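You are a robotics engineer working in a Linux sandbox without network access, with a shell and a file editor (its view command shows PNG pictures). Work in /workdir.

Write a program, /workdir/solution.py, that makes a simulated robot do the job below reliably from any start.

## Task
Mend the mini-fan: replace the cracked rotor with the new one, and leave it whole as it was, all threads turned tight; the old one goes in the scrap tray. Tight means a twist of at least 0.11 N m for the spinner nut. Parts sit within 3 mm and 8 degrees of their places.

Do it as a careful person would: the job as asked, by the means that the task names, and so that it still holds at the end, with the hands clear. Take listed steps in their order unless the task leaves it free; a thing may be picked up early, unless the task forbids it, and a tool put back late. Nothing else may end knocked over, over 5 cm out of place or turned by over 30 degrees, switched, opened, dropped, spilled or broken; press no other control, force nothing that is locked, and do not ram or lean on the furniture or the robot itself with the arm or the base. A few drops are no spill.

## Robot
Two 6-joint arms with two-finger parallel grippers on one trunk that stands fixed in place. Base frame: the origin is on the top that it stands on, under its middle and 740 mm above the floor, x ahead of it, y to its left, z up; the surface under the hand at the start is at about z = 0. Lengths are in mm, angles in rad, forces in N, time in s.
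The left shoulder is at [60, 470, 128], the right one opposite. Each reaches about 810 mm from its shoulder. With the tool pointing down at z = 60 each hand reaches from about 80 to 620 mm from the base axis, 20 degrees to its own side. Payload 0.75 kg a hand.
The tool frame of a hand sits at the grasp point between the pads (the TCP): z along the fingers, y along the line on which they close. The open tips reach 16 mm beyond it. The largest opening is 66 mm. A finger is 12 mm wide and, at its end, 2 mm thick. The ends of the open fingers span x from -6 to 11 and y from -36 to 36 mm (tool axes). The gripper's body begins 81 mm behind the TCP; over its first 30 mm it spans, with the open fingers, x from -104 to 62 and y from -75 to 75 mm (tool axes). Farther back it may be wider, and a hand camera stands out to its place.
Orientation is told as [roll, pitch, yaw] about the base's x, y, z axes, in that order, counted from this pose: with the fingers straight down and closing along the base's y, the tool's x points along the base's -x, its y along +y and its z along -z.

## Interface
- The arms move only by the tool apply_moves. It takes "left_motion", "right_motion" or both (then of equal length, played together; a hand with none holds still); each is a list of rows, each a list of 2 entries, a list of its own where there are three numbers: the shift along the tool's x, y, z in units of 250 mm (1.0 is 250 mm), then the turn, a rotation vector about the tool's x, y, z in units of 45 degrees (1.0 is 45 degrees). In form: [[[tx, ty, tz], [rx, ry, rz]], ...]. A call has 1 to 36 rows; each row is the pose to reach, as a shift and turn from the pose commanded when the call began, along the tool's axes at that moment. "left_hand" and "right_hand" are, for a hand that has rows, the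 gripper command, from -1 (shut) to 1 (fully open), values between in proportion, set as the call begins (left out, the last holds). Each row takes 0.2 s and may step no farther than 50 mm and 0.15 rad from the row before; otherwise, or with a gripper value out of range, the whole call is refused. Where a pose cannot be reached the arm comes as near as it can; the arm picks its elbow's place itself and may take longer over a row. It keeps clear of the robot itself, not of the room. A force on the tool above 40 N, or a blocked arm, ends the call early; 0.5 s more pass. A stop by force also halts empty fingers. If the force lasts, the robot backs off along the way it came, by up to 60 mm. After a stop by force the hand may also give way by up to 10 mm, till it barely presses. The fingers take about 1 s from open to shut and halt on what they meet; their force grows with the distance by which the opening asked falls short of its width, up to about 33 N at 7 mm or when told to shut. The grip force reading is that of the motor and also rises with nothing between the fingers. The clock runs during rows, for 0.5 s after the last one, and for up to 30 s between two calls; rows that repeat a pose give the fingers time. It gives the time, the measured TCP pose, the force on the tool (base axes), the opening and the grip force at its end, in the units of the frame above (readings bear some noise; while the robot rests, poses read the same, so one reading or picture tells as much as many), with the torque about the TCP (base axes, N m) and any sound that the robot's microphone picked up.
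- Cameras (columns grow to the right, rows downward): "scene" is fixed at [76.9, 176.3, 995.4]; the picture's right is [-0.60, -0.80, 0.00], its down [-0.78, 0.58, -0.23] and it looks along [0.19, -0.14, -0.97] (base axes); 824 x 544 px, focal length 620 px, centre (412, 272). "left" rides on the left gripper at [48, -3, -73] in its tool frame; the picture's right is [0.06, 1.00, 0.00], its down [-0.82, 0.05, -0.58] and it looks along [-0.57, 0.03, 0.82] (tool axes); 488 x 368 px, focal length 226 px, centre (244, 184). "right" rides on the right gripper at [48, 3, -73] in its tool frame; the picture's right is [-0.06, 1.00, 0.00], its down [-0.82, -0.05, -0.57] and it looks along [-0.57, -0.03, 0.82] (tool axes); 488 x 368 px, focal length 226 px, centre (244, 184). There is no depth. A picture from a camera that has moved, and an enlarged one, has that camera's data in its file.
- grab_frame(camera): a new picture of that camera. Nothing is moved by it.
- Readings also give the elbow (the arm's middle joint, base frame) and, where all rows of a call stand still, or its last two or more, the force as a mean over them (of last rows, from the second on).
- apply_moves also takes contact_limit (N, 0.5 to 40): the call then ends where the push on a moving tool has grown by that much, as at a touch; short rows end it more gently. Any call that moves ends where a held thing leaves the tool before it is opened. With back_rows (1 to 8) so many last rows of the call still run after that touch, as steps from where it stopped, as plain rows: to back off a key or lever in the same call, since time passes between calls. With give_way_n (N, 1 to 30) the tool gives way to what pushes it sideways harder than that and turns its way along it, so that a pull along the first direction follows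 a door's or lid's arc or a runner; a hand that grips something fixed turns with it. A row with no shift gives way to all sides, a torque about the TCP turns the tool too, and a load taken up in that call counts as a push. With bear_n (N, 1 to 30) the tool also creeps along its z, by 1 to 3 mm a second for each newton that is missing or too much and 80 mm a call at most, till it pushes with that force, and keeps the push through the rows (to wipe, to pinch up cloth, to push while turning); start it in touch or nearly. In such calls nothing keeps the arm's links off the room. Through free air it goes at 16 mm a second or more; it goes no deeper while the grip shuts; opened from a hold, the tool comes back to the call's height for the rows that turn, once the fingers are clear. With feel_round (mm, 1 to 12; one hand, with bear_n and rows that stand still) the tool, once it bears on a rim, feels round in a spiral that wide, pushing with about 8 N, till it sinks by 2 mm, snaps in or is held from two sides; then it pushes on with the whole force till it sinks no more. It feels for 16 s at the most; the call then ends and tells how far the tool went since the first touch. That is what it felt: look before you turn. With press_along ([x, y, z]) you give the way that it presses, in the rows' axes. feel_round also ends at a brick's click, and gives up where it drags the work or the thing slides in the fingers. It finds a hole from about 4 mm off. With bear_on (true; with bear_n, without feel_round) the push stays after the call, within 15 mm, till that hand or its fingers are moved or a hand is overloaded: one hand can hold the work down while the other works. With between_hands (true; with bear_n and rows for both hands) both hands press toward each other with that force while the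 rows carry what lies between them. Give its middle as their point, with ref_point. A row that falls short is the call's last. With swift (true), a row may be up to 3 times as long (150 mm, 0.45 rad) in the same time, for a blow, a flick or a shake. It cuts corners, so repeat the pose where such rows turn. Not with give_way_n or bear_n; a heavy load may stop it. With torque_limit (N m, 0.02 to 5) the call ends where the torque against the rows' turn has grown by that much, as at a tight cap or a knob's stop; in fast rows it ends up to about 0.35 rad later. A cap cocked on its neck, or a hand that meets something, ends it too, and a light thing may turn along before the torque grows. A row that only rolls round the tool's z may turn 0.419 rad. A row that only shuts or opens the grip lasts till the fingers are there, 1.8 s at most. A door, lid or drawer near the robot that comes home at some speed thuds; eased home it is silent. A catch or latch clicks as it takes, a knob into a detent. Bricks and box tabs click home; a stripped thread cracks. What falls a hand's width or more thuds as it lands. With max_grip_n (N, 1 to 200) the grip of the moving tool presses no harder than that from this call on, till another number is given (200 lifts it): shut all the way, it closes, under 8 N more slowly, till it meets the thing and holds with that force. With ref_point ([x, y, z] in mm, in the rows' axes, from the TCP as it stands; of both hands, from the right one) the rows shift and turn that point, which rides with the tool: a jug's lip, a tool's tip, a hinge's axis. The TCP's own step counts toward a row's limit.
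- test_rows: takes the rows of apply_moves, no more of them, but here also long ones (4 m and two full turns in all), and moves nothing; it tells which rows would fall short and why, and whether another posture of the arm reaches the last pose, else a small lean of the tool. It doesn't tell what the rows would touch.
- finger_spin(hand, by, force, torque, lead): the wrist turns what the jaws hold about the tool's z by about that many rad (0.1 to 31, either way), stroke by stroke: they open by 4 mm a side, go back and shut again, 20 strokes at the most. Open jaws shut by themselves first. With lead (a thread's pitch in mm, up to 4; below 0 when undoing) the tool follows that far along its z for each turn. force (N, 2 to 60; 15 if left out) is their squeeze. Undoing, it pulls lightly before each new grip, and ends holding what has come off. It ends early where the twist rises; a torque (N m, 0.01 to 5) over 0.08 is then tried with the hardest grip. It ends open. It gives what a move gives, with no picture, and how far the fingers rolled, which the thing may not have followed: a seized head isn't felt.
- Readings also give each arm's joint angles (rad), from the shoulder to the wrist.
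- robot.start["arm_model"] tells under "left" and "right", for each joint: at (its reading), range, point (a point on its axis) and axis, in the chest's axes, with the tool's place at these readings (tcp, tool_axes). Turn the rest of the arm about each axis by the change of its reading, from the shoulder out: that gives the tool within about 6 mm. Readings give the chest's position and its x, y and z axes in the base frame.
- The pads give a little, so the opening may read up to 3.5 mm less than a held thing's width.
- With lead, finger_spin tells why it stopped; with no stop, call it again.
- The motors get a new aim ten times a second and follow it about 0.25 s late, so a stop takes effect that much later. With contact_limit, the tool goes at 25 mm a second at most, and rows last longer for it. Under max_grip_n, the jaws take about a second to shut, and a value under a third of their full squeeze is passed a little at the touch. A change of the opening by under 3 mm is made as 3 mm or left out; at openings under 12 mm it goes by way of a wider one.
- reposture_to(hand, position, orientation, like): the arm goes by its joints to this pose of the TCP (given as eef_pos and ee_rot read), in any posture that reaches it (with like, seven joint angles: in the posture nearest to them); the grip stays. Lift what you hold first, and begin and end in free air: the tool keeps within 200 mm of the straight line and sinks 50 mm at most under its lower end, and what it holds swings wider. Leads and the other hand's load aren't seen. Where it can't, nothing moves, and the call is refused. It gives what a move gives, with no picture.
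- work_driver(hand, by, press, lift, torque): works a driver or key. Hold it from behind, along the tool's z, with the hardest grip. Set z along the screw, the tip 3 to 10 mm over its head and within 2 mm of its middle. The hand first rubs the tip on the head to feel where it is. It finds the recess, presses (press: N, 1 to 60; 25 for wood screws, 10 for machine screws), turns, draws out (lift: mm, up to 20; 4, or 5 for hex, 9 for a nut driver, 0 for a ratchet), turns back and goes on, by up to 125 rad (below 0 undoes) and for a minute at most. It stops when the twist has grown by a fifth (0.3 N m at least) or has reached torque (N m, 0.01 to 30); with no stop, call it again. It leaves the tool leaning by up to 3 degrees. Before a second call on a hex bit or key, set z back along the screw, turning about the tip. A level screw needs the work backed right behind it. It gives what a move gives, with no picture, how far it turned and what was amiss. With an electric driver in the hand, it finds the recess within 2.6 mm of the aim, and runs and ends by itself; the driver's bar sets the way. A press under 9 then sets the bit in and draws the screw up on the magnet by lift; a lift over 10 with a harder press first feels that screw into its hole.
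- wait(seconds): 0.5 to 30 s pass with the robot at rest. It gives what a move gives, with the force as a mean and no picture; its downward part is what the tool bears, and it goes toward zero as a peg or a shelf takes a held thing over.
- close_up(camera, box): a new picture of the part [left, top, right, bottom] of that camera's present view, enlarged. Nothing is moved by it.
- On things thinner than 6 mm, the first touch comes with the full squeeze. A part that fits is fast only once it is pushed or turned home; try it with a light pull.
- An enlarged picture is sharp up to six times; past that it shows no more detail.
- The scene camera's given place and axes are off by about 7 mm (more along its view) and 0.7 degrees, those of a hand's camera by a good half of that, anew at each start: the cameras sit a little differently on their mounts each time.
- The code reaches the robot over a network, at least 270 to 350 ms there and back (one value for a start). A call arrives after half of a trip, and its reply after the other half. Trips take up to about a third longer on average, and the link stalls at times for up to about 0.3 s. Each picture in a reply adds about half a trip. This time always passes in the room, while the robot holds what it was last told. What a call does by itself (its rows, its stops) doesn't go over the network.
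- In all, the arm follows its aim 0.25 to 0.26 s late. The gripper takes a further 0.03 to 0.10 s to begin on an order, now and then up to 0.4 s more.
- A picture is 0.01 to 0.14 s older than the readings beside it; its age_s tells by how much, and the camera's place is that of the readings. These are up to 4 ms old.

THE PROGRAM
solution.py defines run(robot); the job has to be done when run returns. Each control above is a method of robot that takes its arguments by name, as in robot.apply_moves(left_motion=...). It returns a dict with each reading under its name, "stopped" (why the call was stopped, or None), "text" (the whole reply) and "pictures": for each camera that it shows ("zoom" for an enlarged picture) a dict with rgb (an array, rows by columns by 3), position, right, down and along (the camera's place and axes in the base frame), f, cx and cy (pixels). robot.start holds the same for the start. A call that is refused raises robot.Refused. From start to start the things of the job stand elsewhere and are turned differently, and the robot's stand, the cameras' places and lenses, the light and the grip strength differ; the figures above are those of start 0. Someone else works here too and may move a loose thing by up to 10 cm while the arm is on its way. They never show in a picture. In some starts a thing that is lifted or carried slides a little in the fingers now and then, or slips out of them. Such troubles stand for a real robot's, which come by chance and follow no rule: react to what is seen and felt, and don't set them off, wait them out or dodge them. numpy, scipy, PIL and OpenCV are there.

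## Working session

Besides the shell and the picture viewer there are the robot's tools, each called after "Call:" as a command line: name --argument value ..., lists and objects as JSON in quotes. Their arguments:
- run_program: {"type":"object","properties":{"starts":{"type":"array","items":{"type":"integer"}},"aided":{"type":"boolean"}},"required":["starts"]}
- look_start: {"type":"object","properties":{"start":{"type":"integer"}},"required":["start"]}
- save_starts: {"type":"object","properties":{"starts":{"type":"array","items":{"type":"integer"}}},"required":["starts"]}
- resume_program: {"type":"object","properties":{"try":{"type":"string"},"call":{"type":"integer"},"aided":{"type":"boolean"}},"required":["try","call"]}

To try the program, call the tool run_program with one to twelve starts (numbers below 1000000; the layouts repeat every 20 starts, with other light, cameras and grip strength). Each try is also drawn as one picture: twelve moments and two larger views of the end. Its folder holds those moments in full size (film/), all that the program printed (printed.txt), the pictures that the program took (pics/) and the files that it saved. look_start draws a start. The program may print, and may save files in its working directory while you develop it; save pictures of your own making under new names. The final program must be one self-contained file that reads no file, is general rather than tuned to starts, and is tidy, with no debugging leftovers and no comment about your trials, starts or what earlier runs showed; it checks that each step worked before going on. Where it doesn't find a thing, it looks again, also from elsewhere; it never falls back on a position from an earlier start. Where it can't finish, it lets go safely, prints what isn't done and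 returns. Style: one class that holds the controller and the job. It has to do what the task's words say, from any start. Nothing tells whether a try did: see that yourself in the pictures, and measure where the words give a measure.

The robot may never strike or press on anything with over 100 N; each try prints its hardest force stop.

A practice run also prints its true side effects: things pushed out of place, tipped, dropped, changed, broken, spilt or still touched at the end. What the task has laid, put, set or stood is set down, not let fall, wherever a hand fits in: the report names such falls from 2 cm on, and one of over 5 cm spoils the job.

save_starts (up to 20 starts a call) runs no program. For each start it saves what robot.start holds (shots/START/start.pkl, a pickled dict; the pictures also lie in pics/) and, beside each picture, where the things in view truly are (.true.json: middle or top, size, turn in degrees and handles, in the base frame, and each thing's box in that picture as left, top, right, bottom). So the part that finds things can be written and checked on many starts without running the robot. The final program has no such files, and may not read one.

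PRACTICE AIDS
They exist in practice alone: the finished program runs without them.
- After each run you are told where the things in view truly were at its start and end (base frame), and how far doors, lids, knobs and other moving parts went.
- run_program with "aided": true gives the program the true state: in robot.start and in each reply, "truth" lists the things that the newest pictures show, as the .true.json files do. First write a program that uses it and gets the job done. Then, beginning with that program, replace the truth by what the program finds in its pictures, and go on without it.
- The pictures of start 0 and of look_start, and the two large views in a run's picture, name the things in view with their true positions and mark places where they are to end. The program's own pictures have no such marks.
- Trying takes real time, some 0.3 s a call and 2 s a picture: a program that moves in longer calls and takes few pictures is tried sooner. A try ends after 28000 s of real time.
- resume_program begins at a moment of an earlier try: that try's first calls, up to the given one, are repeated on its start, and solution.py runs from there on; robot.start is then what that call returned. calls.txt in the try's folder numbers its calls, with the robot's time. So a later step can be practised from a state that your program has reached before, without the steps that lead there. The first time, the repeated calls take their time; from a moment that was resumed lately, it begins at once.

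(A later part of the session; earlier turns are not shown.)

```bash
cd /workdir && sed -n 330,720p solution.py
```

```text
    grain = 1 + size / 40
    rgb, valid = flatten(view, centre, np.eye(3), radius + 1.4 * size, grain)
    patch = has_colour(rgb, colour)
    field = np.where((valid == 0) | ((rgb.max(2) < 50) & ~patch), 0.25, patch).astype(np.float32)
    n = int(1.4 * size / grain)
    distance = np.hypot(*np.mgrid[-n:n + 1, -n:n + 1]) * grain / size
    inside, around = distance <= 1, (distance > 1.05) & (distance < 1.4)
    score = cv2.filter2D(field, -1, inside / inside.sum() - around / around.sum())
    return best_places(score, centre, np.eye(3), grain, radius, size)


def search_tray(view, centre, radius):
    """Places for a square that takes in most of the red and least of the table; the nearer wins a tie.

    The grey arms and the cracked rotor hide the tray, so they count neither for a place nor against it.
    """
    grain = 2.0
    rgb, valid = flatten(view, centre, np.eye(3), radius + TRAY_HALF, grain)
    shown = (valid > 0) & (np.ptp(rgb, axis=2) > 0.17 * rgb.max(2) + 5) & ~has_colour(rgb, "tan")
    field = np.where(has_colour(rgb, "red") & (valid > 0), 1.0, -1.0 * shown)
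    score = cv2.blur(field, (int(2 * TRAY_HALF / grain) + 1,) * 2)
    n = len(score) // 2
    score -= 2e-5 * grain * np.hypot(*np.mgrid[-n:n + 1, -n:n + 1])
    return best_places(score, centre, np.eye(3), grain, radius, 2 * TRAY_HALF)

# ---------------------------------------------------------------- the arms

# Friction keeps a joint short of its command by about this much when it turns up or down.
LAG_UP = np.array([0.003, 0.011, 0.003, 0.005, 0.006, 0.006])
LAG_DOWN = np.array([-0.002, -0.025, -0.007, -0.003, -0.004, -0.004])
TIPS = 16.0  # the fingertips beyond the TCP
FULL_GAP = 66.0
WRIST, STRETCH = 200.0, 598.0  # the wrist's middle behind the TCP, and how far from the shoulder it can go


def arm_chain(model, chest):
    moving = np.ptp(model["range"], axis=1) > 0
    return Bag(moving=moving, at=np.array(model["at"])[moving], points=np.array(model["point"])[moving] + chest,
               axes=unit(np.array(model["axis"]))[moving], limits=np.array(model["range"])[moving],
               tcp=np.array(model["tcp"]) + chest, tool=turn(turn_vector(np.transpose(model["tool_axes"]))))


def forward(chain, joints):
    """The tool's place and axes, and their Jacobian."""
    rotation, shift, lines = np.eye(3), np.zeros(3), []
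    for point, axis, step in zip(chain.points, chain.axes, turn(chain.axes * (joints - chain.at)[:, None])):
        lines.append((rotation @ point + shift, rotation @ axis))
        shift, rotation = shift + rotation @ (point - step @ point), rotation @ step
    pos = rotation @ chain.tcp + shift
    points, axes = np.transpose(lines, (1, 0, 2))
    return pos, rotation @ chain.tool, np.c_[np.cross(axes, pos - points), axes].T


def inverse(chain, pos, axes, joints):
    weights = np.repeat([1.0, 200.0], 3)
    for _ in range(40):
        now, now_axes, jacobian = forward(chain, joints)
        error = weights * np.r_[pos - now, turn_vector(axes @ now_axes.T)]
        if np.abs(error).max() < 1e-3:
            break
        jacobian = weights[:, None] * jacobian
        step = np.linalg.solve(jacobian.T @ jacobian + 4 * np.eye(6), jacobian.T @ error)
        joints = np.clip(joints + step * min(1, 0.3 / np.abs(step).max()), *chain.limits.T)
    return joints


def drawn_in(chain, pos, axes):
    """The place itself, or the nearest one at its height that the arm reaches with the tool turned so."""
    wrist = pos - WRIST * axes[:, 2] - chain.points[1]
    excess = length(wrist[:2]) - np.sqrt(max(STRETCH ** 2 - wrist[2] ** 2, 0))
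    return pos - max(excess, 0) * unit(at_height(wrist, 0))


def in_reach(chain, pos, axes):
    outward = at_height(pos - chain.points[1], 0)
    return length(outward) > 150 and unit(outward) @ axes[:, 0] < 0.8 and length(drawn_in(chain, pos, axes) - pos) == 0


def row(shift=(0, 0, 0), rotation=(0, 0, 0)):
    return [[float(v) / 250 for v in shift], [float(v) / (np.pi / 4) for v in rotation]]


def upright(yaw=0.0):
    return turn(yaw * UP) @ DOWN


def distance_to_path(point, a, b):
    point, a, b = point[:2], a[:2], b[:2]
    share = np.clip((point - a) @ (b - a) / max((b - a) @ (b - a), 1e-9), 0, 1)
    return length(a + share * (b - a) - point)


# ---------------------------------------------------------------- the controller and the job

class FanRepair:
    """A step that doesn't work raises RuntimeError and is tried again from a fresh look."""

    def __init__(self, robot):
        self.robot = robot
        self.readings = robot.start
        self.left, self.right = self.make_hand("left"), self.make_hand("right")
        self.worker = self.helper = None
        self.guard = make_part("guard", GUARD, None, 77, 42, 40, 9.5, 37.6)
        self.nut = make_part("nut", NUT, "orange", 15, 14, 30, 9.5, 16.6)
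        self.collar = make_part("collar", COLLAR, "gold", 13, 8, 26, 6, 2.6)
        self.old = make_part("cracked rotor", HUB, "tan", 67, 24, 38, 7.5, -5.4)
        self.new = make_part("new rotor", HUB, "blue", 67, 24, 38, 7.5, -5.4)
        self.parts = [self.guard, self.nut, self.collar, self.old, self.new]
        for part in self.parts[:4]:
            part.place = "fan"
        self.fan = Bag(pos=None, axis=UP, steadied=False)  # pos is the middle of the rim
        self.board = self.tray = None
        self.scene_error = np.zeros(3)
        self.white = {camera: white_point(picture) for camera, picture in robot.start["pictures"].items()}
        self.sounds = ""

    def make_hand(self, name):
        """`lean` turns the tool's axes as read into those that its camera finds; `aim` is the joints' command."""
        start = self.robot.start
        hand = Bag(name=name, side=SIDE[name], lean=np.eye(3), held=None, grasp=None, camera_error=np.zeros(3),
                   chain=arm_chain(start["arm_model"][name], np.array(start["chest position"])))
        pos, axes = self.pose(hand)
        picture = start["pictures"][name]
        hand.camera_pos, hand.camera_axes = axes.T @ (picture["position"] - pos), camera_axes(picture) @ axes
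        hand.aim = self.joints(hand)
        return hand

    # ------------------------------------------------------------ moving

    def call(self, control, **arguments):
        try:
            reply = getattr(self.robot, control)(**arguments)
        except self.robot.Refused as refusal:
            raise RuntimeError(f"{control} was refused: {refusal}") from refusal
        if "left_eef_pos" in reply:
            self.readings = reply
        self.sounds += str(reply.get("heard", ""))
        return reply

    def read(self, hand, key):
        return np.array(self.readings[f"{hand.name}_{key}"], float)

    def pose(self, hand):
        axes = Rotation.from_euler("xyz", self.read(hand, "ee_rot")).as_matrix() @ DOWN
        return self.read(hand, "eef_pos"), hand.lean @ axes

    def joints(self, hand):
        pos, axes = self.pose(hand)
        return inverse(hand.chain, pos, hand.lean.T @ axes, self.read(hand, "joint angles")[hand.chain.moving])

    def wrist(self, hand):
        """The last joint's angle, counted anticlockwise from above on both arms."""
        return hand.side * self.joints(hand)[5]

    def send(self, hand, rows, gap=None, **options):
        options[f"{hand.name}_motion"] = rows
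        if gap is not None:
            options[f"{hand.name}_hand"] = float(np.clip(2 * gap / FULL_GAP - 1, -1, 1))
        reply = self.call("apply_moves", **options)
        if "measured one" in (reply["stopped"] or ""):
            self.left.aim, self.right.aim = self.joints(self.left), self.joints(self.right)
        if hand.held and self.read(hand, "finger_gap") < hand.held.width - 9:
            part, hand.held = hand.held, None
            if part.place == "hand":
                part.pos, part.axis, part.place = self.pose(hand)[0] - 10 * UP, UP, "loose"
            raise RuntimeError(f"the {part.name} left the fingers")
        if self.fan.steadied and self.read(self.helper, "finger_gap") < 12:
            self.fan.steadied = False
            raise RuntimeError("the pivot knob left the fingers")
        return reply

    def move(self, hand, pos, axes=None, pace=36.0, pressing=False, **options):
        """Goes straight to a pose, with each joint's command ahead of it by its lag. True if nothing stopped it.

        When `pressing`, the pose lies beyond what the tool will touch, and the soft arm bears on that.
        """
        first, first_axes = self.pose(hand)
        rotation = np.zeros(3) if axes is None else turn_vector(axes @ first_axes.T)
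        count = int(min(33, 1 + np.ceil(1.57 * max(length(pos - first) / pace, length(rotation) / 0.11))))
        start = joints = moved = self.joints(hand)
        lag, way, aims = np.clip(hand.aim - start, LAG_DOWN - 0.003, LAG_UP + 0.003), np.zeros(6), []
        for share in (1 - np.cos(np.pi * np.arange(1, count + 1) / count)) / 2:
            between = hand.lean.T @ turn(share * rotation) @ first_axes
            joints = inverse(hand.chain, first + share * (pos - first), between, joints)
            turning = (np.abs(joints - moved) > 0.0015) | (np.sign(joints - moved) == way)
            way = np.where(turning, np.sign(joints - moved), way)
            moved = np.where(turning, joints, moved)
            lag = np.where(way > 0, np.maximum(lag, LAG_UP), np.where(way < 0, np.minimum(lag, LAG_DOWN), lag))
            aims.append(moved + lag)
        aims[:1] = np.linspace(hand.aim, aims[0], 2 + min(2, int(np.abs(aims[0] - hand.aim).max() / 0.06)))
        poses = [forward(hand.chain, aim)[:2] for aim in aims]
        origin, frame = poses[0]
        rows = [row(frame.T @ (p - origin), turn_vector(frame.T @ a)) for p, a in poses[1:]]
        reply = self.send(hand, rows + rows[-1:], **options)
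        now = self.joints(hand)
        if "row's line" in (reply["stopped"] or ""):
            (here, here_axes, _), end, along = forward(hand.chain, now), poses[-1][0], unit(pos - first)
            hand.aim = inverse(hand.chain, end + along * (along @ (here - end)), here_axes, now)
        elif reply["stopped"]:
            hand.aim = now
        elif pressing:
            hand.aim = aims[-1]
        else:
            lag = np.clip(aims[-1] - now, LAG_DOWN - 0.003, LAG_UP + 0.003)
            sliding = (np.sign(now - start) == way) & (np.abs(now - start) > 0.004)
            hand.aim = now + np.where(sliding, 0.7 * np.where(way > 0, LAG_UP, LAG_DOWN) + 0.3 * lag, lag)
        return not reply["stopped"]

    def reach(self, hand, pos, axes=None, within=2.0, **options):
        """Moves to a pose in free air, or as near as the arm's length allows, and makes up for what it falls short."""
        pos = drawn_in(hand.chain, pos, self.pose(hand)[1] if axes is None else axes)
        for _ in range(4):
            if not self.move(hand, pos, axes, **options):
                raise RuntimeError(f"the {hand.name} hand was stopped on its way")
            miss = length(self.pose(hand)[0] - pos)
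            if miss < within:
                return
        if miss > within + 12:
            raise RuntimeError(f"the {hand.name} hand can't reach {np.round(pos)}")

    def settle(self, hand):
        """Puts the command where the joints have no wish to creep."""
        (origin, frame, _), hand.aim = forward(hand.chain, hand.aim), self.joints(hand) + (LAG_UP + LAG_DOWN) / 2
        pos, axes, _ = forward(hand.chain, hand.aim)
        self.send(hand, [row(frame.T @ (pos - origin), turn_vector(frame.T @ axes))])

    def near_fan(self, a, b, margin):
        return self.fan.pos is not None and distance_to_path(self.fan.pos, a, b) < RIM_RADIUS + margin

    def travel(self, hand, pos, axes, within=5.0, gap=None):
        """Goes up, across and down, as low as clears the things on the way."""
        here, here_axes = self.pose(hand)
        part = hand.held
        hang = TIPS + (part.height - part.bite if part else 0)
        height = max(70, 58 + hang)
        if self.near_fan(here, pos, 38 + (part.radius if part else 40)):
            tops = [self.fan.pos[2] + SHAFT_TIP]
            tops += [p.pos[2] + 3 for p in self.parts if p.place != "hand" and p.pos is not None]
            height = max(tops) + hang + 12
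        if length((pos - here)[:2]) > 12 or length(turn_vector(axes @ here_axes.T)) > 0.2:
            if here[2] < height - 3:
                self.reach(hand, at_height(here, height), within=6)
            if pos[2] < height - 3:
                self.reach(hand, at_height(pos, height), axes, within=9, gap=gap)
        self.reach(hand, pos, axes, within, gap=gap)

    def rest(self, hand):
        self.travel(hand, np.array([130.0, 290.0 * hand.side, 200.0]), upright(), within=15)

    def set_gap(self, hand, gap):
        self.send(hand, [row()], gap)
        if abs(self.read(hand, "finger_gap") - gap) > 3 and self.read(hand, "grasp_force") < 20:
            self.send(hand, [row()] * 3)
        return float(self.read(hand, "finger_gap"))

    def roll(self, hand, angle, step=0.415, gap=None, **options):
        """Turns the wrist, clockwise from above if the angle is positive. Gives the angle that it made."""
        before = self.wrist(hand)
        count = int(np.clip(np.ceil(abs(angle) / step), 1, 35))
        rows = [row(rotation=(0, 0, angle * i / count)) for i in range(1 if gap is None else 0, count + 1)]
        self.send(hand, rows, gap, **options)
        hand.aim = np.r_[hand.aim[:5], self.joints(hand)[5]]
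        return before - self.wrist(hand)

    # ------------------------------------------------------------ looking

    def look(self, hand, target=None, size=None):
        """A view from the hand's camera, enlarged round `target` if one is given."""
        if target is None:
            picture = self.call("grab_frame", camera=hand.name)["pictures"][hand.name]
        else:
            pos, axes = self.pose(hand)
            whole = self.robot.start["pictures"][hand.name]
            q = hand.camera_axes @ (axes.T @ (target - pos) - hand.camera_pos - hand.camera_error)
            full = np.array(whole["rgb"].shape[1::-1], float)
            half = full / 2 * np.clip(2 * whole["f"] * size / max(q[2], 1) / full[1], 1 / 6, 1)
            middle = np.clip(whole["f"] * q[:2] / max(q[2], 1) + [whole["cx"], whole["cy"]], half, full - half)
            box = [int(v) for v in np.r_[middle - half, middle + half]]
            picture = self.call("close_up", camera=hand.name, box=box)["pictures"]["zoom"]
        axes = camera_axes(picture).T @ hand.camera_axes
        pos = picture["position"] - axes @ hand.camera_pos
        axes = hand.lean @ axes
        view = make_view(picture, self.white[hand.name], pos + axes @ (hand.camera_pos + hand.camera_error),
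                         hand.camera_axes @ axes.T)
        view.tool, view.tool_axes, view.whole = pos, axes, view.free.copy()
        for block in finger_blocks(self.read(hand, "finger_gap")):
            hide(view, pos + block @ axes.T)
        return view

    def look_at_scene(self):
        picture = self.call("grab_frame", camera="scene")["pictures"]["scene"]
        return make_view(picture, self.white["scene"], picture["position"] - self.scene_error, camera_axes(picture))

    def calibrate(self, hand):
        """Finds where the hand's camera truly sits, from where it sees the fingers."""
        for yaw in (0.0, 0.5, -0.5, 1.0):
            self.reach(hand, np.array([130.0, 290.0 * hand.side, 200.0]), upright(yaw * hand.side), 15, gap=FULL_GAP)
            pos, axes = self.pose(hand)
            view = self.look(hand, pos + 8 * axes[:, 2], 42)
            view.free = view.whole
            found = fit([view], finger_outline(FULL_GAP), view.tool, view.tool_axes, 6.5, 0.003)
            if found.score > 0.75:
                hand.camera_error -= view.tool_axes.T @ (found.pos - view.tool)
                return
        raise RuntimeError(f"the {hand.name} camera doesn't show the fingers")

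    def detect(self, view, model, coarse, guess, axis, radius, enough=0.55):
        """The best fit of an outline within `radius` of the guess, or None."""
        axes = swing(UP, axis)
        best, most = None, 0
        for _, place in search_outline(view, coarse, guess, axes, radius)[:3]:
            found = fit([view], model, place, axes, 5.0, 0.07)
            if found.score > enough and found.count > 25 and found.count * found.score > most:
                best, most = found, found.count * found.score
                if found.score > 0.8:
                    break
        return best

    def level_on_fan(self, hand, found, over_rim):
        """Takes the fan's axis as the true vertical, and corrects the hand's lean and the fan's place by it."""
        tool, correction = self.pose(hand)[0], swing(found.axis, UP)
        hand.lean = correction @ hand.lean
        self.fan.pos = tool + correction @ (found.pos - tool) - over_rim * UP
        for part in self.parts:
            if part.place == "fan":
                part.pos, part.axis = self.fan.pos + part.seat * UP, UP

    def see_rim(self):
        view = self.look(self.worker)
        enough = 0.3 if self.worker.held in (self.old, self.new) else 0.5
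        found = fit([view], RIM, self.fan.pos, np.eye(3), 2.5, 0.025)
        if found.score < enough:
            found = self.detect(view, RIM, RIM, self.fan.pos, UP, 40 if self.fan.steadied else 120, enough)
        if found is None:
            raise RuntimeError("the fan's rim isn't in sight")
        self.level_on_fan(self.worker, found, 0)

    def see_close(self, hand, part, spread=2.5, lean=0.05):
        """Measures a part that is about where it is thought to be. False if it isn't there."""
        view = self.look(hand, part.pos - 4 * part.axis, min(part.width, 2 * part.radius) / 2 + 10) \
            if part is not self.guard else self.look(hand)
        found = fit([view], part.model, part.pos, swing(UP, part.axis), spread, lean)
        if found.score < 0.6:
            found = self.detect(view, part.model, part.coarse, part.pos, part.axis, 14)
        if found is None or self.colour_share(view, part, found) < 0.4:
            return False
        part.pos, part.axis = found.pos, found.axis
        return True

    @staticmethod
    def colour_share(view, part, found):
        if part.colour is None:
            return 1.0
        points = found.pos + ring(0.33 * part.width, 0, ANY)["point"] @ swing(UP, found.axis).T
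        return has_colour(sample(view.rgb, project(view, points)[None]), part.colour, 1.6).mean()

    def see_in_hand(self, hand):
        """Measures how the held part sits in the fingers."""
        part = hand.held
        pos, axes = self.pose(hand)
        part.pos, part.axis = pos + axes @ hand.grasp.pos, axes @ hand.grasp.axis
        if not self.see_close(hand, part):
            raise RuntimeError(f"the {part.name} has shifted in the fingers")
        hand.grasp = Bag(pos=axes.T @ (part.pos - pos), axis=axes.T @ part.axis)

    def candidates(self, view, part, centre, radius, least=0.15):
        if part is self.guard:
            found = search_outline(view, part.coarse, centre, np.eye(3), radius)
        else:
            found = search_colour(view, part.colour, part.radius, centre - 0.4 * part.height * UP, radius)
        return [at_height(place, centre[2]) for score, place in found if score > least]

    def resting_places(self, part, pos):
        """Where the top of a part may be that was last seen at or over `pos`."""
        if part.place == "fan":
            return [at_height(pos, self.fan.pos[2] + part.seat)]
        if abs(pos[2] - BOARD_TOP - part.height) < 20:
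            return [pos]
        levels = (SHAFT_TIP + 4, 2, -12, -26) if self.near_fan(pos, pos, part.radius) else ()
        heights = [self.fan.pos[2] + level for level in levels] + [BOARD_TOP]
        return [at_height(pos, height + part.height) for height in heights]

    def overlook(self, hand, x, y):
        """A view from high over the table, where the hand is clear of everything."""
        self.travel(hand, np.array([min(x, 420), y, 250.0]), upright(), within=15)
        return self.look(hand)

    def guesses(self, hand, part):
        """Where a part may be: where it was, then wherever the cameras show something like it."""
        top = RIM_HEIGHT + part.seat if part.place == "fan" else BOARD_TOP + part.height
        if part.pos is not None:
```

```bash
cd /workdir && sed -n 720,1040p solution.py
```

```text
        if part.pos is not None:
            yield from self.resting_places(part, part.pos)
        self.rest(hand)
        yield from self.candidates(self.look_at_scene(), part, np.array([280.0, 0.0, top]), 580)[:3]
        for x, y in LOOKOUTS:
            view = self.overlook(hand, x, y * hand.side)
            yield from self.candidates(view, part, at_height(view.tool + [60, 0, 0], top), 300)[:2]

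    def grip_pose(self, part, bite):
        """The tool pose with the fingertips about `bite` below the part's top."""
        axes = swing(UP, part.axis) @ (DOWN if part.place == "fan" else part.approach)
        aside = 0 if part is self.nut else 1.5
        tips = part.pos - part.bite * part.axis + (bite - part.bite) * axes[:, 2]
        return tips - TIPS * axes[:, 2] - aside * axes[:, 0], axes

    def clearances(self, points, part):
        """How far each point is from each thing that stands round a part; below zero it is inside."""
        things = [(50 * UP, 52, ROUND), (1000 * UP, 22, ROUND), (self.tray, TRAY_HALF, SQUARE),
                  (self.fan.pos + 2 * UP, RIM_RADIUS, ROUND), (self.fan.pos + SHAFT_TIP * UP, 4, ROUND)]
        things += [(self.fan.pos + [0, 80 * side, -10], 16, ROUND) for side in (1, -1)]
        things += [(at_height(hand.chain.points[0], 130), 108, ROUND) for hand in (self.left, self.right)]
        if self.fan.steadied:
            things.append((self.fan.pos + [0, 215 * self.helper.side, 200], 85, ROUND))
        things += [(at_height(self.board + [LEAFLET_FOOT + LEAFLET_SLOPE * z + LEAFLET_HALF, 0, 0], z + 55),
                    LEAFLET_HALF, SQUARE) for z in range(0, 270, 55)]
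        things += [(p.pos, p.radius, ROUND) for p in self.parts
                   if p is not part and p.place != "hand" and p.pos is not None]
        return np.array([np.maximum(np.linalg.norm((points - top)[:, :2], norm, axis=1) - size, points[:, 2] - top[2])
                         for top, size, norm in things])

    def room_for_hand(self, part, bite, gap):
        pos, axes = self.grip_pose(part, bite)
        return self.clearances(pos + hand_shape(gap) @ axes.T, part).min(1)

    def plan_grip(self, hand, part):
        """Turns the coming grip, and slants it if need be, to reach the part and keep clear. False if no way does."""
        if part.place == "fan":
            return in_reach(hand.chain, *self.grip_pose(part, -8))
        plans, yaw_cost = [], 18 if part is self.guard else 1  # the guard is to go back turned as it was
        for slant in (0.0, 0.25, 0.42):
            for yaw in np.linspace(-1.5, 1.5, 11):
                part.approach = upright(yaw) @ turn([0, -slant, 0])
                above = self.room_for_hand(part, -50, FULL_GAP)
                if above.min() > 3 and in_reach(hand.chain, *self.grip_pose(part, -20)):
                    room = np.minimum(above, self.room_for_hand(part, part.bite, part.width + 16))
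                    cost = np.maximum(10 - room, 0).sum() + yaw_cost * (abs(yaw) + 10 * np.sqrt(slant))
                    plans.append((cost, part.approach))
        if plans:
            part.approach = min(plans, key=lambda plan: plan[0])[1]
        return bool(plans)

    def find(self, hand, part):
        """Finds a loose part, or the guard on the fan, and leaves the hand close over it."""
        for guess in self.guesses(hand, part):
            nearby = [guess]
            for _ in range(4):
                for place in nearby:
                    part.pos, part.axis = place, UP
                    if self.plan_grip(hand, part):
                        break
                else:
                    break
                self.travel(hand, *self.grip_pose(part, -18 if part.place == "fan" else -50), 9, FULL_GAP)
                view = self.look(hand)
                found = self.detect(view, part.model, part.coarse, place, UP, 45)
                if found is None or self.colour_share(view, part, found) < 0.4:
                    nearby = [p for p in self.candidates(view, part, place, 140) if length(p - place) > 15]
                    continue
                nearby = [found.pos]
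                if length((found.pos - place)[:2]) < 25 and self.close_in(hand, part, found):
                    return
        raise RuntimeError(f"the {part.name} wasn't found")

    def close_in(self, hand, part, found):
        """Goes down to just over a part that was seen from higher up, and measures it there."""
        fan_loose = part.place == "fan" and not self.fan.steadied
        part.pos, part.axis = found.pos, found.axis
        if fan_loose:
            self.level_on_fan(hand, found, part.seat)
        if not self.plan_grip(hand, part):
            return False
        self.travel(hand, *self.grip_pose(part, -8), 4, part.width + 16)
        if not self.see_close(hand, part, 4.0, 0.07):
            return False
        if fan_loose:
            self.level_on_fan(hand, part, part.seat)
        return True

    def spot_fan(self):
        """Looks for the guard with both hands, and makes sure of it from over it with the nearer one, the worker."""
        middle = np.array([330.0, 0.0, RIM_HEIGHT + self.guard.seat])
        for x, y in LOOKOUTS:
            seen = [self.detect(view, GUARD, GUARD_COARSE, middle, UP, 280, 0.25) for view in self.views_from(x, 0, y)]
            for guess in sorted(filter(None, seen), key=lambda found: -found.score):
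                self.worker, self.helper = (self.left, self.right) if guess.pos[1] > 15 else (self.right, self.left)
                view = self.overlook(self.worker, *guess.pos[:2])
                found = self.detect(view, GUARD, GUARD_COARSE, guess.pos, UP, 60, 0.45)
                if found and found.count > 120:
                    self.guard.pos, self.fan.pos = found.pos, at_height(found.pos, RIM_HEIGHT)
                    return
                self.rest(self.worker)
        raise RuntimeError("the fan wasn't found")

    def views_from(self, x, y, aside):
        """A view from each hand, taken that far to its own side of a place."""
        views = []
        for hand in (self.left, self.right):
            views.append(self.overlook(hand, x, y + aside * hand.side))
            self.rest(hand)
        return views

    def survey(self):
        """Finds the fan, the tray and the new rotor, and gives each hand its role."""
        for hand in (self.left, self.right):
            self.calibrate(hand)
        self.spot_fan()
        self.find(self.worker, self.guard)
        self.board = self.fan.pos.copy()
        self.rest(self.worker)
        in_scene = search_outline(self.look_at_scene(), GUARD_COARSE, self.guard.pos, np.eye(3), 40)
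        if in_scene and in_scene[0][0] > 0.22:
            self.scene_error += in_scene[0][1] - self.guard.pos
        views = self.views_from(self.board[0] - 45, self.board[1], 240) + [self.look_at_scene()]
        self.spot_tray(views)
        middle = at_height(self.board, BOARD_TOP + self.new.height)
        rotors = (place for view in views for place in self.candidates(view, self.new, middle, 580, least=0.3))
        self.new.pos = next((place for place in rotors if self.clearances(place[None], self.new).min() > 30), None)

    def spot_tray(self, views):
        trays = [p for view in views for p in search_tray(view, np.array([330.0, 0.0, TRAY_RIM]), 580)]
        if not trays or max(score for score, _ in trays) < 0.15:
            raise RuntimeError("the scrap tray wasn't found")
        self.tray = max(trays, key=lambda p: p[0])[1]

    def find_tray(self):
        """Measures the tray from close over it with the empty right hand. Gives the view that shows it."""
        for x, y in LOOKOUTS:
            self.travel(self.right, at_height(self.tray - [40, 0, 0], 110), upright(), 9, FULL_GAP)
            view, before = self.look(self.right), self.tray
            found = search_tray(view, before, 150)
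            if found and found[0][0] > 0.2:
                self.tray = found[0][1]
                if length(self.tray - before) < 25:
                    return view
            else:
                view = self.overlook(self.right, x, -y)
                self.rest(self.right)
                self.spot_tray([view, self.look_at_scene()])
        raise RuntimeError("the scrap tray wasn't found")

    # ------------------------------------------------------------ handling

    def straddle(self, hand, part, bite):
        """Puts the open fingers round a part that has just been measured under them."""
        pos, axes = self.grip_pose(part, bite)
        for within in (1.6, 1.7, 1.9, 2.2, 2.6, 3.0):
            self.move(hand, pos, axes, pace=10)
            miss = length(self.pose(hand)[0] - pos)
            if miss < within:
                break
        if miss > 5:
            raise RuntimeError(f"the fingers don't get round the {part.name}")

    def shut_on(self, hand, part):
        if not part.width - 5 < self.set_gap(hand, 0) < part.width + 2:
            raise RuntimeError(f"the fingers didn't close on the {part.name}")
        pos, axes = self.pose(hand)
        hand.held, hand.grasp = part, Bag(pos=axes.T @ (part.pos - pos) * (1, 0, 1), axis=axes.T @ part.axis)

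    def grasp(self, hand, part):
        self.straddle(hand, part, part.bite)
        self.shut_on(hand, part)

    def take(self, hand, part):
        """Picks up a loose part. One that is held at a slant is set down in the open and taken again."""
        for _ in range(TRIES):
            if hand.held is not part:
                self.find(hand, part)
                self.grasp(hand, part)
                part.place = "hand"
                pos, axes = self.pose(hand)
                self.reach(hand, pos - 50 * axes[:, 2], within=12)
            if hand.grasp.axis[2] < -np.cos(0.2):
                return
            self.set_down(hand)
        raise RuntimeError(f"the {part.name} can't be taken straight")

    def held_top(self, hand):
        pos, axes = self.pose(hand)
        return pos + axes @ hand.grasp.pos

    def release(self, hand, place):
        part, hand.held = hand.held, None
        part.pos, part.axis, part.place = self.held_top(hand), UP, place
        self.move(hand, self.pose(hand)[0], gap=part.width + 12)
        pos, axes = self.pose(hand)
        self.reach(hand, pos - (part.bite + 20) * axes[:, 2], within=9)

    def tool_for(self, hand, top, yaw=None):
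        """The tool pose that holds the part upright with the middle of its top at `top`."""
        axes = self.pose(hand)[1] if yaw is None else upright(yaw)
        axes = swing(axes @ hand.grasp.axis, UP) @ axes
        return top - axes @ hand.grasp.pos, axes

    def free_spot(self, part, near, hands):
        """The level, empty spot nearest to `near` that these hands reach; one hand alone gets some reach to spare."""
        spots = np.array([(x, y, 0.0) for x in range(20, 400, 4) for y in range(-360, 361, 4)])
        inward = BOARD_HALF - np.abs(spots - self.board)[:, :2]
        on_board, before_board = inward.min(1) > part.radius + 8, inward[:, 0] < -part.radius - 8
        spots[on_board, 2] = BOARD_TOP
        spots = spots[(on_board | before_board) & (self.clearances(spots, part).min(0) > part.radius + 9)]
        shape = hand_shape(part.width + 16) @ DOWN.T + (part.height - part.bite + TIPS) * UP
        height = 140 if len(hands) == 1 else 65
        for spot in sorted(spots, key=lambda s: length((s - near)[:2])):
            if (all(in_reach(hand.chain, at_height(spot, height), DOWN) for hand in hands)
                    and self.clearances(spot + shape, part).min() > 8):
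                return spot
        raise RuntimeError(f"there is no room for the {part.name}")

    def touch_down(self, hand, spot):
        """Lowers the held part on to a spot. Gives how far over the spot's height it came to rest."""
        part = hand.held
        pos, axes = self.tool_for(hand, spot + part.height * UP, 0.0)
        self.travel(hand, pos + 30 * UP, axes)
        self.see_in_hand(hand)
        pos, axes = self.tool_for(hand, spot + part.height * UP)
        self.move(hand, pos + 20 * UP, axes, pace=8, contact_limit=8)
        for depth in (16, 30):
            self.move(hand, pos - depth * UP, axes, pace=4, contact_limit=4)
            over = self.pose(hand)[0][2] - pos[2]
            if over > 4 - depth:
                break
        return over

    def set_down(self, hand, *other_hands):
        part = hand.held
        if self.touch_down(hand, self.free_spot(part, self.parking_place(part), (hand,) + other_hands)) < -12:
            raise RuntimeError(f"the {part.name} didn't touch down")
        self.release(hand, "loose")

    def park(self, hand, part, *other_hands):
        self.take(hand, part)
        self.set_down(hand, *other_hands)

    def parking_place(self, part):
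        side = self.worker.side
        if part is self.guard:
            return np.array([self.board[0] - 240, self.board[1] / 2 + 220 * side, 0])
        if part in (self.nut, self.collar):
            return self.board + [-122, side * (128 if part is self.nut else 70), 0]
        return np.array([self.board[0] - 230, -30 * side, 0])

    # ------------------------------------------------------------ the helper's hold

    def steady_fan(self):
        """The helper takes the fan by the pivot knob on its own side."""
        hand = self.helper
        if self.fan.steadied:
            return
        out = np.array([0.0, hand.side, 0.0])
        axes = turn(-hand.side * np.pi / 2 * UP) @ turn([0, -np.radians(58), 0]) @ DOWN
        face = self.fan.pos + PIVOT_OUT * out - PIVOT_DROP * UP
        self.reach(hand, face + 110 * out + 130 * UP, axes, 10, gap=44)
        for back, radius in ((55, 45), (26, 15), (26, 15), (26, 15)):
            tips = face - 10 * out - 2 * UP
            self.reach(hand, tips - (TIPS + back) * axes[:, 2] - 2.5 * axes[:, 0], axes)
            found = self.detect(self.look(hand, face, radius + 16), PIVOT, PIVOT, face, out, radius, 0.7)
            if found is None:
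                raise RuntimeError("the fan's pivot knob wasn't found")
            moved, face = length(found.pos - face), found.pos
            if back < 30 and moved < 4:
                break
        self.reach(hand, face - 10 * out - 2 * UP - TIPS * axes[:, 2] - 2.5 * axes[:, 0], axes, 1.5, pace=10)
        if not 17 < self.set_gap(hand, 0) < 26:
            self.let_fan_go()
            raise RuntimeError("the fingers didn't close on the pivot knob")
        self.fan.steadied = True

    def ease_hold(self):
        """Lets the fan settle on its foot and takes it again."""
        self.set_gap(self.helper, 30)
        if not 17 < self.set_gap(self.helper, 0) < 26:
            self.let_fan_go()
            self.steady_fan()

    def let_fan_go(self):
        hand = self.helper
        self.set_gap(hand, 44)
        self.fan.steadied = False
        pos, axes = self.pose(hand)
        self.reach(hand, pos - 60 * axes[:, 2], within=6)
        self.reach(hand, pos + [0, 110 * hand.side, 130], within=10)
        self.rest(hand)

    # ------------------------------------------------------------ work at the shaft

    def measure_on_fan(self, part, over):
        """Looks at the fan and at a part on it. Gives how far over its seat that is; `over` is what is expected."""
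        self.see_rim()
        part.pos, part.axis = self.fan.pos + (part.seat + over) * UP, UP
        if not self.see_close(self.worker, part, 3.0, 0.02):
            raise RuntimeError(f"the {part.name} isn't on the shaft")
        return part.pos[2] - self.fan.pos[2] - part.seat

    def over_shaft(self, part, over=0.0):
        self.steady_fan()
        top = max(part.seat + over, SHAFT_TIP)
        self.travel(self.worker, self.fan.pos + (top + TIPS + 12) * UP, upright(), 9, part.width + 14)
        return self.measure_on_fan(part, over)

    def stroke_range(self):
        """The wrist's angles between which the worker's bracket keeps clear of the helper."""
        hand = self.worker
        x_axis = self.pose(hand)[1][:, 0]
        ahead = self.wrist(hand) - np.arctan2(-x_axis[1], -x_axis[0])
        ahead = (ahead + np.pi) % (2 * np.pi) - np.pi
        low, high = sorted((ahead - 0.5 * hand.side, ahead + 2.6 * hand.side))
        limit = np.abs(hand.chain.limits[5]).min() - 0.08
        return max(low, -limit), min(high, limit)

    def wind_to(self, angle, **options):
```

```bash
cd /workdir && sed -n 1040,1360p solution.py
```

```text
    def wind_to(self, angle, **options):
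        return self.roll(self.worker, self.wrist(self.worker) - angle, **options)

    def wind_back(self, way):
        """Lets the nut go and turns the wrist back for a stroke: `way` is 1 for tightening and -1 for undoing."""
        self.worker.held = None
        self.wind_to(self.stroke_range()[way > 0], gap=self.nut.width + 9)

    def stroke(self, way, **options):
        """Takes the nut afresh and turns it as far as the wrist goes. Gives its travel along the thread."""
        self.wind_back(way)
        self.worker.held = self.nut
        angle = way * self.wind_to(self.stroke_range()[way < 0], gap=0, **options)
        if angle < 1 and not self.readings["stopped"]:
            raise RuntimeError("the wrist doesn't turn")
        return angle * PITCH / (2 * np.pi)

    def face_nut(self, over, bite):
        """Measures the nut, and sets the open fingers round it for the next strokes."""
        hand, nut = self.worker, self.nut
        hand.held = None
        self.wind_to(np.mean(self.stroke_range()) - 0.8 * hand.side, gap=nut.width + 12)
        over = self.measure_on_fan(nut, over)
        self.straddle(hand, nut, bite)
        self.settle(hand)
        return over

    def line_up(self, entry):
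        """Holds the part on the fan's axis, just over the height `entry` of its top at which it meets the fan."""
        hand = self.worker
        self.steady_fan()
        self.travel(hand, *self.tool_for(hand, self.fan.pos + (entry + 12) * UP, 0.0))
        self.see_in_hand(hand)
        if hand.held is not self.guard:  # that hides the rim, so the last sight of it has to do
            self.see_rim()
        for clear, within in ((6, 0.7), (5, 0.8), (4, 0.9), (3, 1.0), (3, 1.2), (3, 1.5)):
            self.move(hand, *self.tool_for(hand, self.fan.pos + (entry + clear) * UP), pace=4)
            if length((self.held_top(hand) - self.fan.pos)[:2]) < within:
                break

    def held_height(self):
        return self.held_top(self.worker)[2] - self.fan.pos[2]

    def press_to(self, height, **options):
        """Lowers the held part along the fan's axis toward that height of its top. Gives the height it gets to."""
        hand = self.worker
        self.move(hand, *self.tool_for(hand, self.fan.pos + height * UP), pace=5, pressing=True, **options)
        return self.held_height()

    def enter_shaft(self, depth):
        """Gets the held part's hole over the shaft's tip, and `depth` down on it."""
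        hand, part = self.worker, self.worker.held
        entry = SHAFT_TIP + part.height
        self.line_up(entry)
        if self.press_to(entry - depth) > entry - 2.5:
            self.send(hand, [row()] * 2, bear_n=8, feel_round=4)
            hand.aim = self.joints(hand) + np.where(forward(hand.chain, hand.aim)[2][2] < 0, LAG_UP, LAG_DOWN)
        if self.held_height() > entry - 2.5:
            raise RuntimeError(f"the {part.name} didn't go on to the shaft")

    # ------------------------------------------------------------ taking the fan apart

    def remove_guard(self):
        hand, guard = self.worker, self.guard
        if guard.place == "fan":
            self.steady_fan()
            self.find(hand, guard)
            self.grasp(hand, guard)
            pos, hold, self.sounds = self.pose(hand)[0], self.pose(self.helper)[0], ""
            for lift in (6, 12, 18, 24, 30):
                self.move(hand, pos + lift * UP, pace=4, pressing=True)
                if "pop" in self.sounds or (self.pose(hand)[0] - pos - self.pose(self.helper)[0] + hold)[2] > 14:
                    break
            else:
                self.move(hand, pos, pace=4)
                raise RuntimeError("the guard didn't come off")
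            guard.place = "hand"
            self.ease_hold()
        self.park(hand, guard)

    def remove_nut(self):
        hand, nut = self.worker, self.nut
        if nut.place == "fan":
            over = self.over_shaft(nut, nut.over)
            for goal in (THREAD / 2, THREAD + 0.6):
                if over > goal - 0.4 and goal < THREAD:
                    continue
                nut.over = over = self.face_nut(over, 9)
                while over < goal:
                    over += self.stroke(-1, step=0.2) if over < 0.3 else self.stroke(-1, torque_limit=0.25)
                    nut.over = min(over, THREAD)
                    if self.readings["stopped"]:
                        break
            nut.pos = self.fan.pos + (nut.seat + nut.over) * UP
            self.shut_on(hand, nut)
            pos = self.pose(hand)[0]
            self.move(hand, pos + 6 * UP, pace=4)
            if self.measure_on_fan(nut, nut.over + 5) < THREAD + 2:
                self.move(hand, pos, pace=4)
                raise RuntimeError("the nut is still on its thread")
            nut.place = "hand"
            self.reach(hand, pos + 22 * UP, pace=8, within=6)
            self.wind_to(np.mean(self.stroke_range()) - 0.8 * hand.side)
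        self.park(hand, nut)

    def lift_off(self, part):
        hand = self.worker
        if part.place == "fan":
            self.over_shaft(part)
            self.grasp(hand, part)
            self.reach(hand, self.pose(hand)[0] + (SHAFT_TIP - part.seat + part.height + 14) * UP, pace=10, within=6)
            part.place = "hand"

    def remove_collar(self):
        self.lift_off(self.collar)
        self.park(self.worker, self.collar)

    def remove_old_rotor(self):
        if self.worker is self.left:
            self.lift_off(self.old)
            self.park(self.left, self.old, self.right)
        else:
            if self.old.place == "fan":
                self.find_tray()
            self.lift_off(self.old)
            self.scrap_old_rotor()

    def pass_new_rotor(self):
        """Brings the new rotor to where the right hand reaches it."""
        if self.worker is self.right:
            self.rest(self.right)
            self.park(self.left, self.new, self.right)
            self.rest(self.left)

    def scrap_old_rotor(self):
        hand, rotor = self.right, self.old
        if rotor.place == "tray":
            return
        if hand.held is not rotor:
            self.find_tray()
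            self.take(hand, rotor)
        if not -12 < self.touch_down(hand, at_height(self.tray, TRAY_FLOOR)) < 10:
            self.set_down(hand)
            raise RuntimeError("the cracked rotor didn't come down on the tray's floor")
        self.release(hand, "loose")
        seen = self.candidates(self.find_tray(), rotor, rotor.pos, 60)
        if not seen or np.abs(seen[0] - self.tray)[:2].max() > TRAY_HALF - rotor.radius + 15:
            raise RuntimeError("the cracked rotor doesn't lie in the tray")
        rotor.place = "tray"

    # ------------------------------------------------------------ putting it together

    def slide_on(self, part):
        hand = self.worker
        if part.place != "fan":
            self.take(hand, part)
            self.enter_shaft(7)
            if self.held_height() > part.seat + 1:
                self.press_to(part.seat - 2)
            self.release(hand, "fan")
        if abs(self.over_shaft(part)) > 1.2:
            self.grasp(hand, part)
            self.press_to(part.seat - 4)
            self.release(hand, "fan")
            if abs(self.over_shaft(part)) > 1.2:
                raise RuntimeError(f"the {part.name} isn't seated")

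    def fit_new_rotor(self):
        self.slide_on(self.new)

    def fit_collar(self):
        self.slide_on(self.collar)

    def fit_nut(self):
        """Starts the nut on its thread and runs it down."""
        hand, nut = self.worker, self.nut
        if nut.place != "fan":
            self.take(hand, nut)
            self.enter_shaft(SHAFT_TIP + nut.height - nut.seat - THREAD + 2.5)
            nut.place, nut.over = "fan", THREAD
            self.wind_to(self.stroke_range()[0], step=0.2, torque_limit=0.25)
            self.move(hand, self.pose(hand)[0])
        else:
            self.over_shaft(nut, nut.over)
        for _ in range(5):
            nut.over = self.face_nut(nut.over, 14)
            if nut.over < 0.7:
                return
            goal = max(nut.over - 1.0, 0.5) if nut.over > THREAD - 0.7 else 0.5
            while nut.over > goal:
                nut.over -= self.stroke(1, torque_limit=0.12)
                if self.readings["stopped"]:
                    break
        raise RuntimeError("the nut doesn't run down its thread")

    def twist(self):
        """The torque with which the worker holds against the nut."""
        self.send(self.worker, [row()] * 3)
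        return self.read(self.worker, "moment")[2]

    def tighten_nut(self):
        hand, nut = self.worker, self.nut
        if self.pose(hand)[0][2] > nut.pos[2] + TIPS - 8:
            self.face_nut(self.over_shaft(nut), 14)
        for _ in range(4):
            self.stroke(1, step=0.12, torque_limit=0.13)
            if self.readings["stopped"]:
                break
        self.wind_back(1)
        self.shut_on(hand, nut)
        tight = False
        for _ in range(24):
            self.roll(hand, 0.04)
            tight = self.read(hand, "moment")[2] > TIGHT and self.twist() > TIGHT
            if tight:
                break
        self.settle(hand)
        self.release(hand, "fan")
        self.wind_to(np.mean(self.stroke_range()) - 0.8 * hand.side)
        if self.measure_on_fan(nut, 0) > 0.8 or not tight:
            raise RuntimeError("the nut isn't tight")

    def fit_guard(self):
        """Sets the guard in the rim and pushes it with the fingertips till it snaps home."""
        hand, guard = self.worker, self.guard
        if guard.place == "fan":
            self.remove_guard()
            self.over_shaft(self.nut)
        self.take(hand, guard)
        self.line_up(guard.height)
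        self.sounds = ""
        self.press_to(guard.seat - 1)
        self.release(hand, "fan")
        self.check_guard()
        self.reach(hand, *self.grip_pose(guard, -5), within=3, gap=0)
        self.move(hand, *self.grip_pose(guard, 2), pace=4, pressing=True)
        for force in (22, 26, 30, 30):
            if "snap" not in self.sounds:
                self.send(hand, [row()] * 6, bear_n=force)
        self.send(hand, [row()] * 8, bear_n=1)
        hand.aim = self.joints(hand)
        self.reach(hand, self.pose(hand)[0] + 22 * UP, within=9)
        self.set_gap(hand, guard.width + 14)
        self.check_guard()
        if "snap" not in self.sounds:
            raise RuntimeError("the guard didn't snap home")

    def check_guard(self):
        guard = self.guard
        if not (self.see_close(self.worker, guard) and length(guard.axis - UP) < 0.04
                and guard.pos[2] - self.fan.pos[2] < guard.seat + 2.5):
            raise RuntimeError("the guard doesn't sit level in the rim")

    def clear_hands(self):
        for hand in (self.left, self.right):
            if not (hand is self.helper and self.fan.steadied):
                self.rest(hand)
        if self.fan.steadied:
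            self.let_fan_go()

    # ------------------------------------------------------------ the job

    def steps(self):
        return [self.survey, self.pass_new_rotor, self.steady_fan, self.remove_guard, self.remove_nut,
                self.remove_collar, self.remove_old_rotor, self.fit_new_rotor, self.fit_collar, self.fit_nut,
                self.tighten_nut, self.fit_guard, self.clear_hands, self.scrap_old_rotor, self.clear_hands]

    def back_off(self, hand):
        """Lets go of whatever is fast on the fan or was gripped amiss, and draws the hand back into free air."""
        if hand.held is None or hand.held.place == "fan":
            hand.held = None
            self.move(hand, self.pose(hand)[0], gap=self.read(hand, "finger_gap") + 12)
        pos, axes = self.pose(hand)
        if pos[2] < 170:
            self.reach(hand, pos - 45 * axes[:, 2], pace=12, within=20)

    def recover(self):
        for hand in (self.left, self.right):
            if not (hand is self.helper and self.fan.steadied):
                self.back_off(hand)
        if self.fan.steadied:
            self.ease_hold()

    def attempt(self, action):
        try:
            action()
        except RuntimeError as trouble:
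            print(f"{action.__name__}: {trouble}")
            return False
        return True

    def set_down_all(self):
        for hand in (self.left, self.right):
            if hand.held:
                self.set_down(hand)

    def run(self):
        steps = self.steps()
        for done, step in enumerate(steps):
            for _ in range(TRIES):
                if self.attempt(step):
                    break
                self.attempt(self.recover)
            else:
                self.attempt(self.set_down_all)
                self.attempt(self.clear_hands)
                print("Not done:", ", ".join(s.__name__.replace("_", " ") for s in steps[done:]))
                return
        print("The fan is mended, and the cracked rotor lies in the scrap tray.")


def run(robot):
    FanRepair(robot).run()
```

```bash
cd /workdir && cp solution.py /tmp/final_v1.py && grep -n "truth\|open(\|pickle\|import " solution.py; python3 -m pyflakes solution.py 2>&1 | head
```

```text
7:from types import SimpleNamespace as Bag
9:import cv2
10:import numpy as np
11:from scipy.spatial.transform import Rotation
python3.13: No module named pyflakes
```

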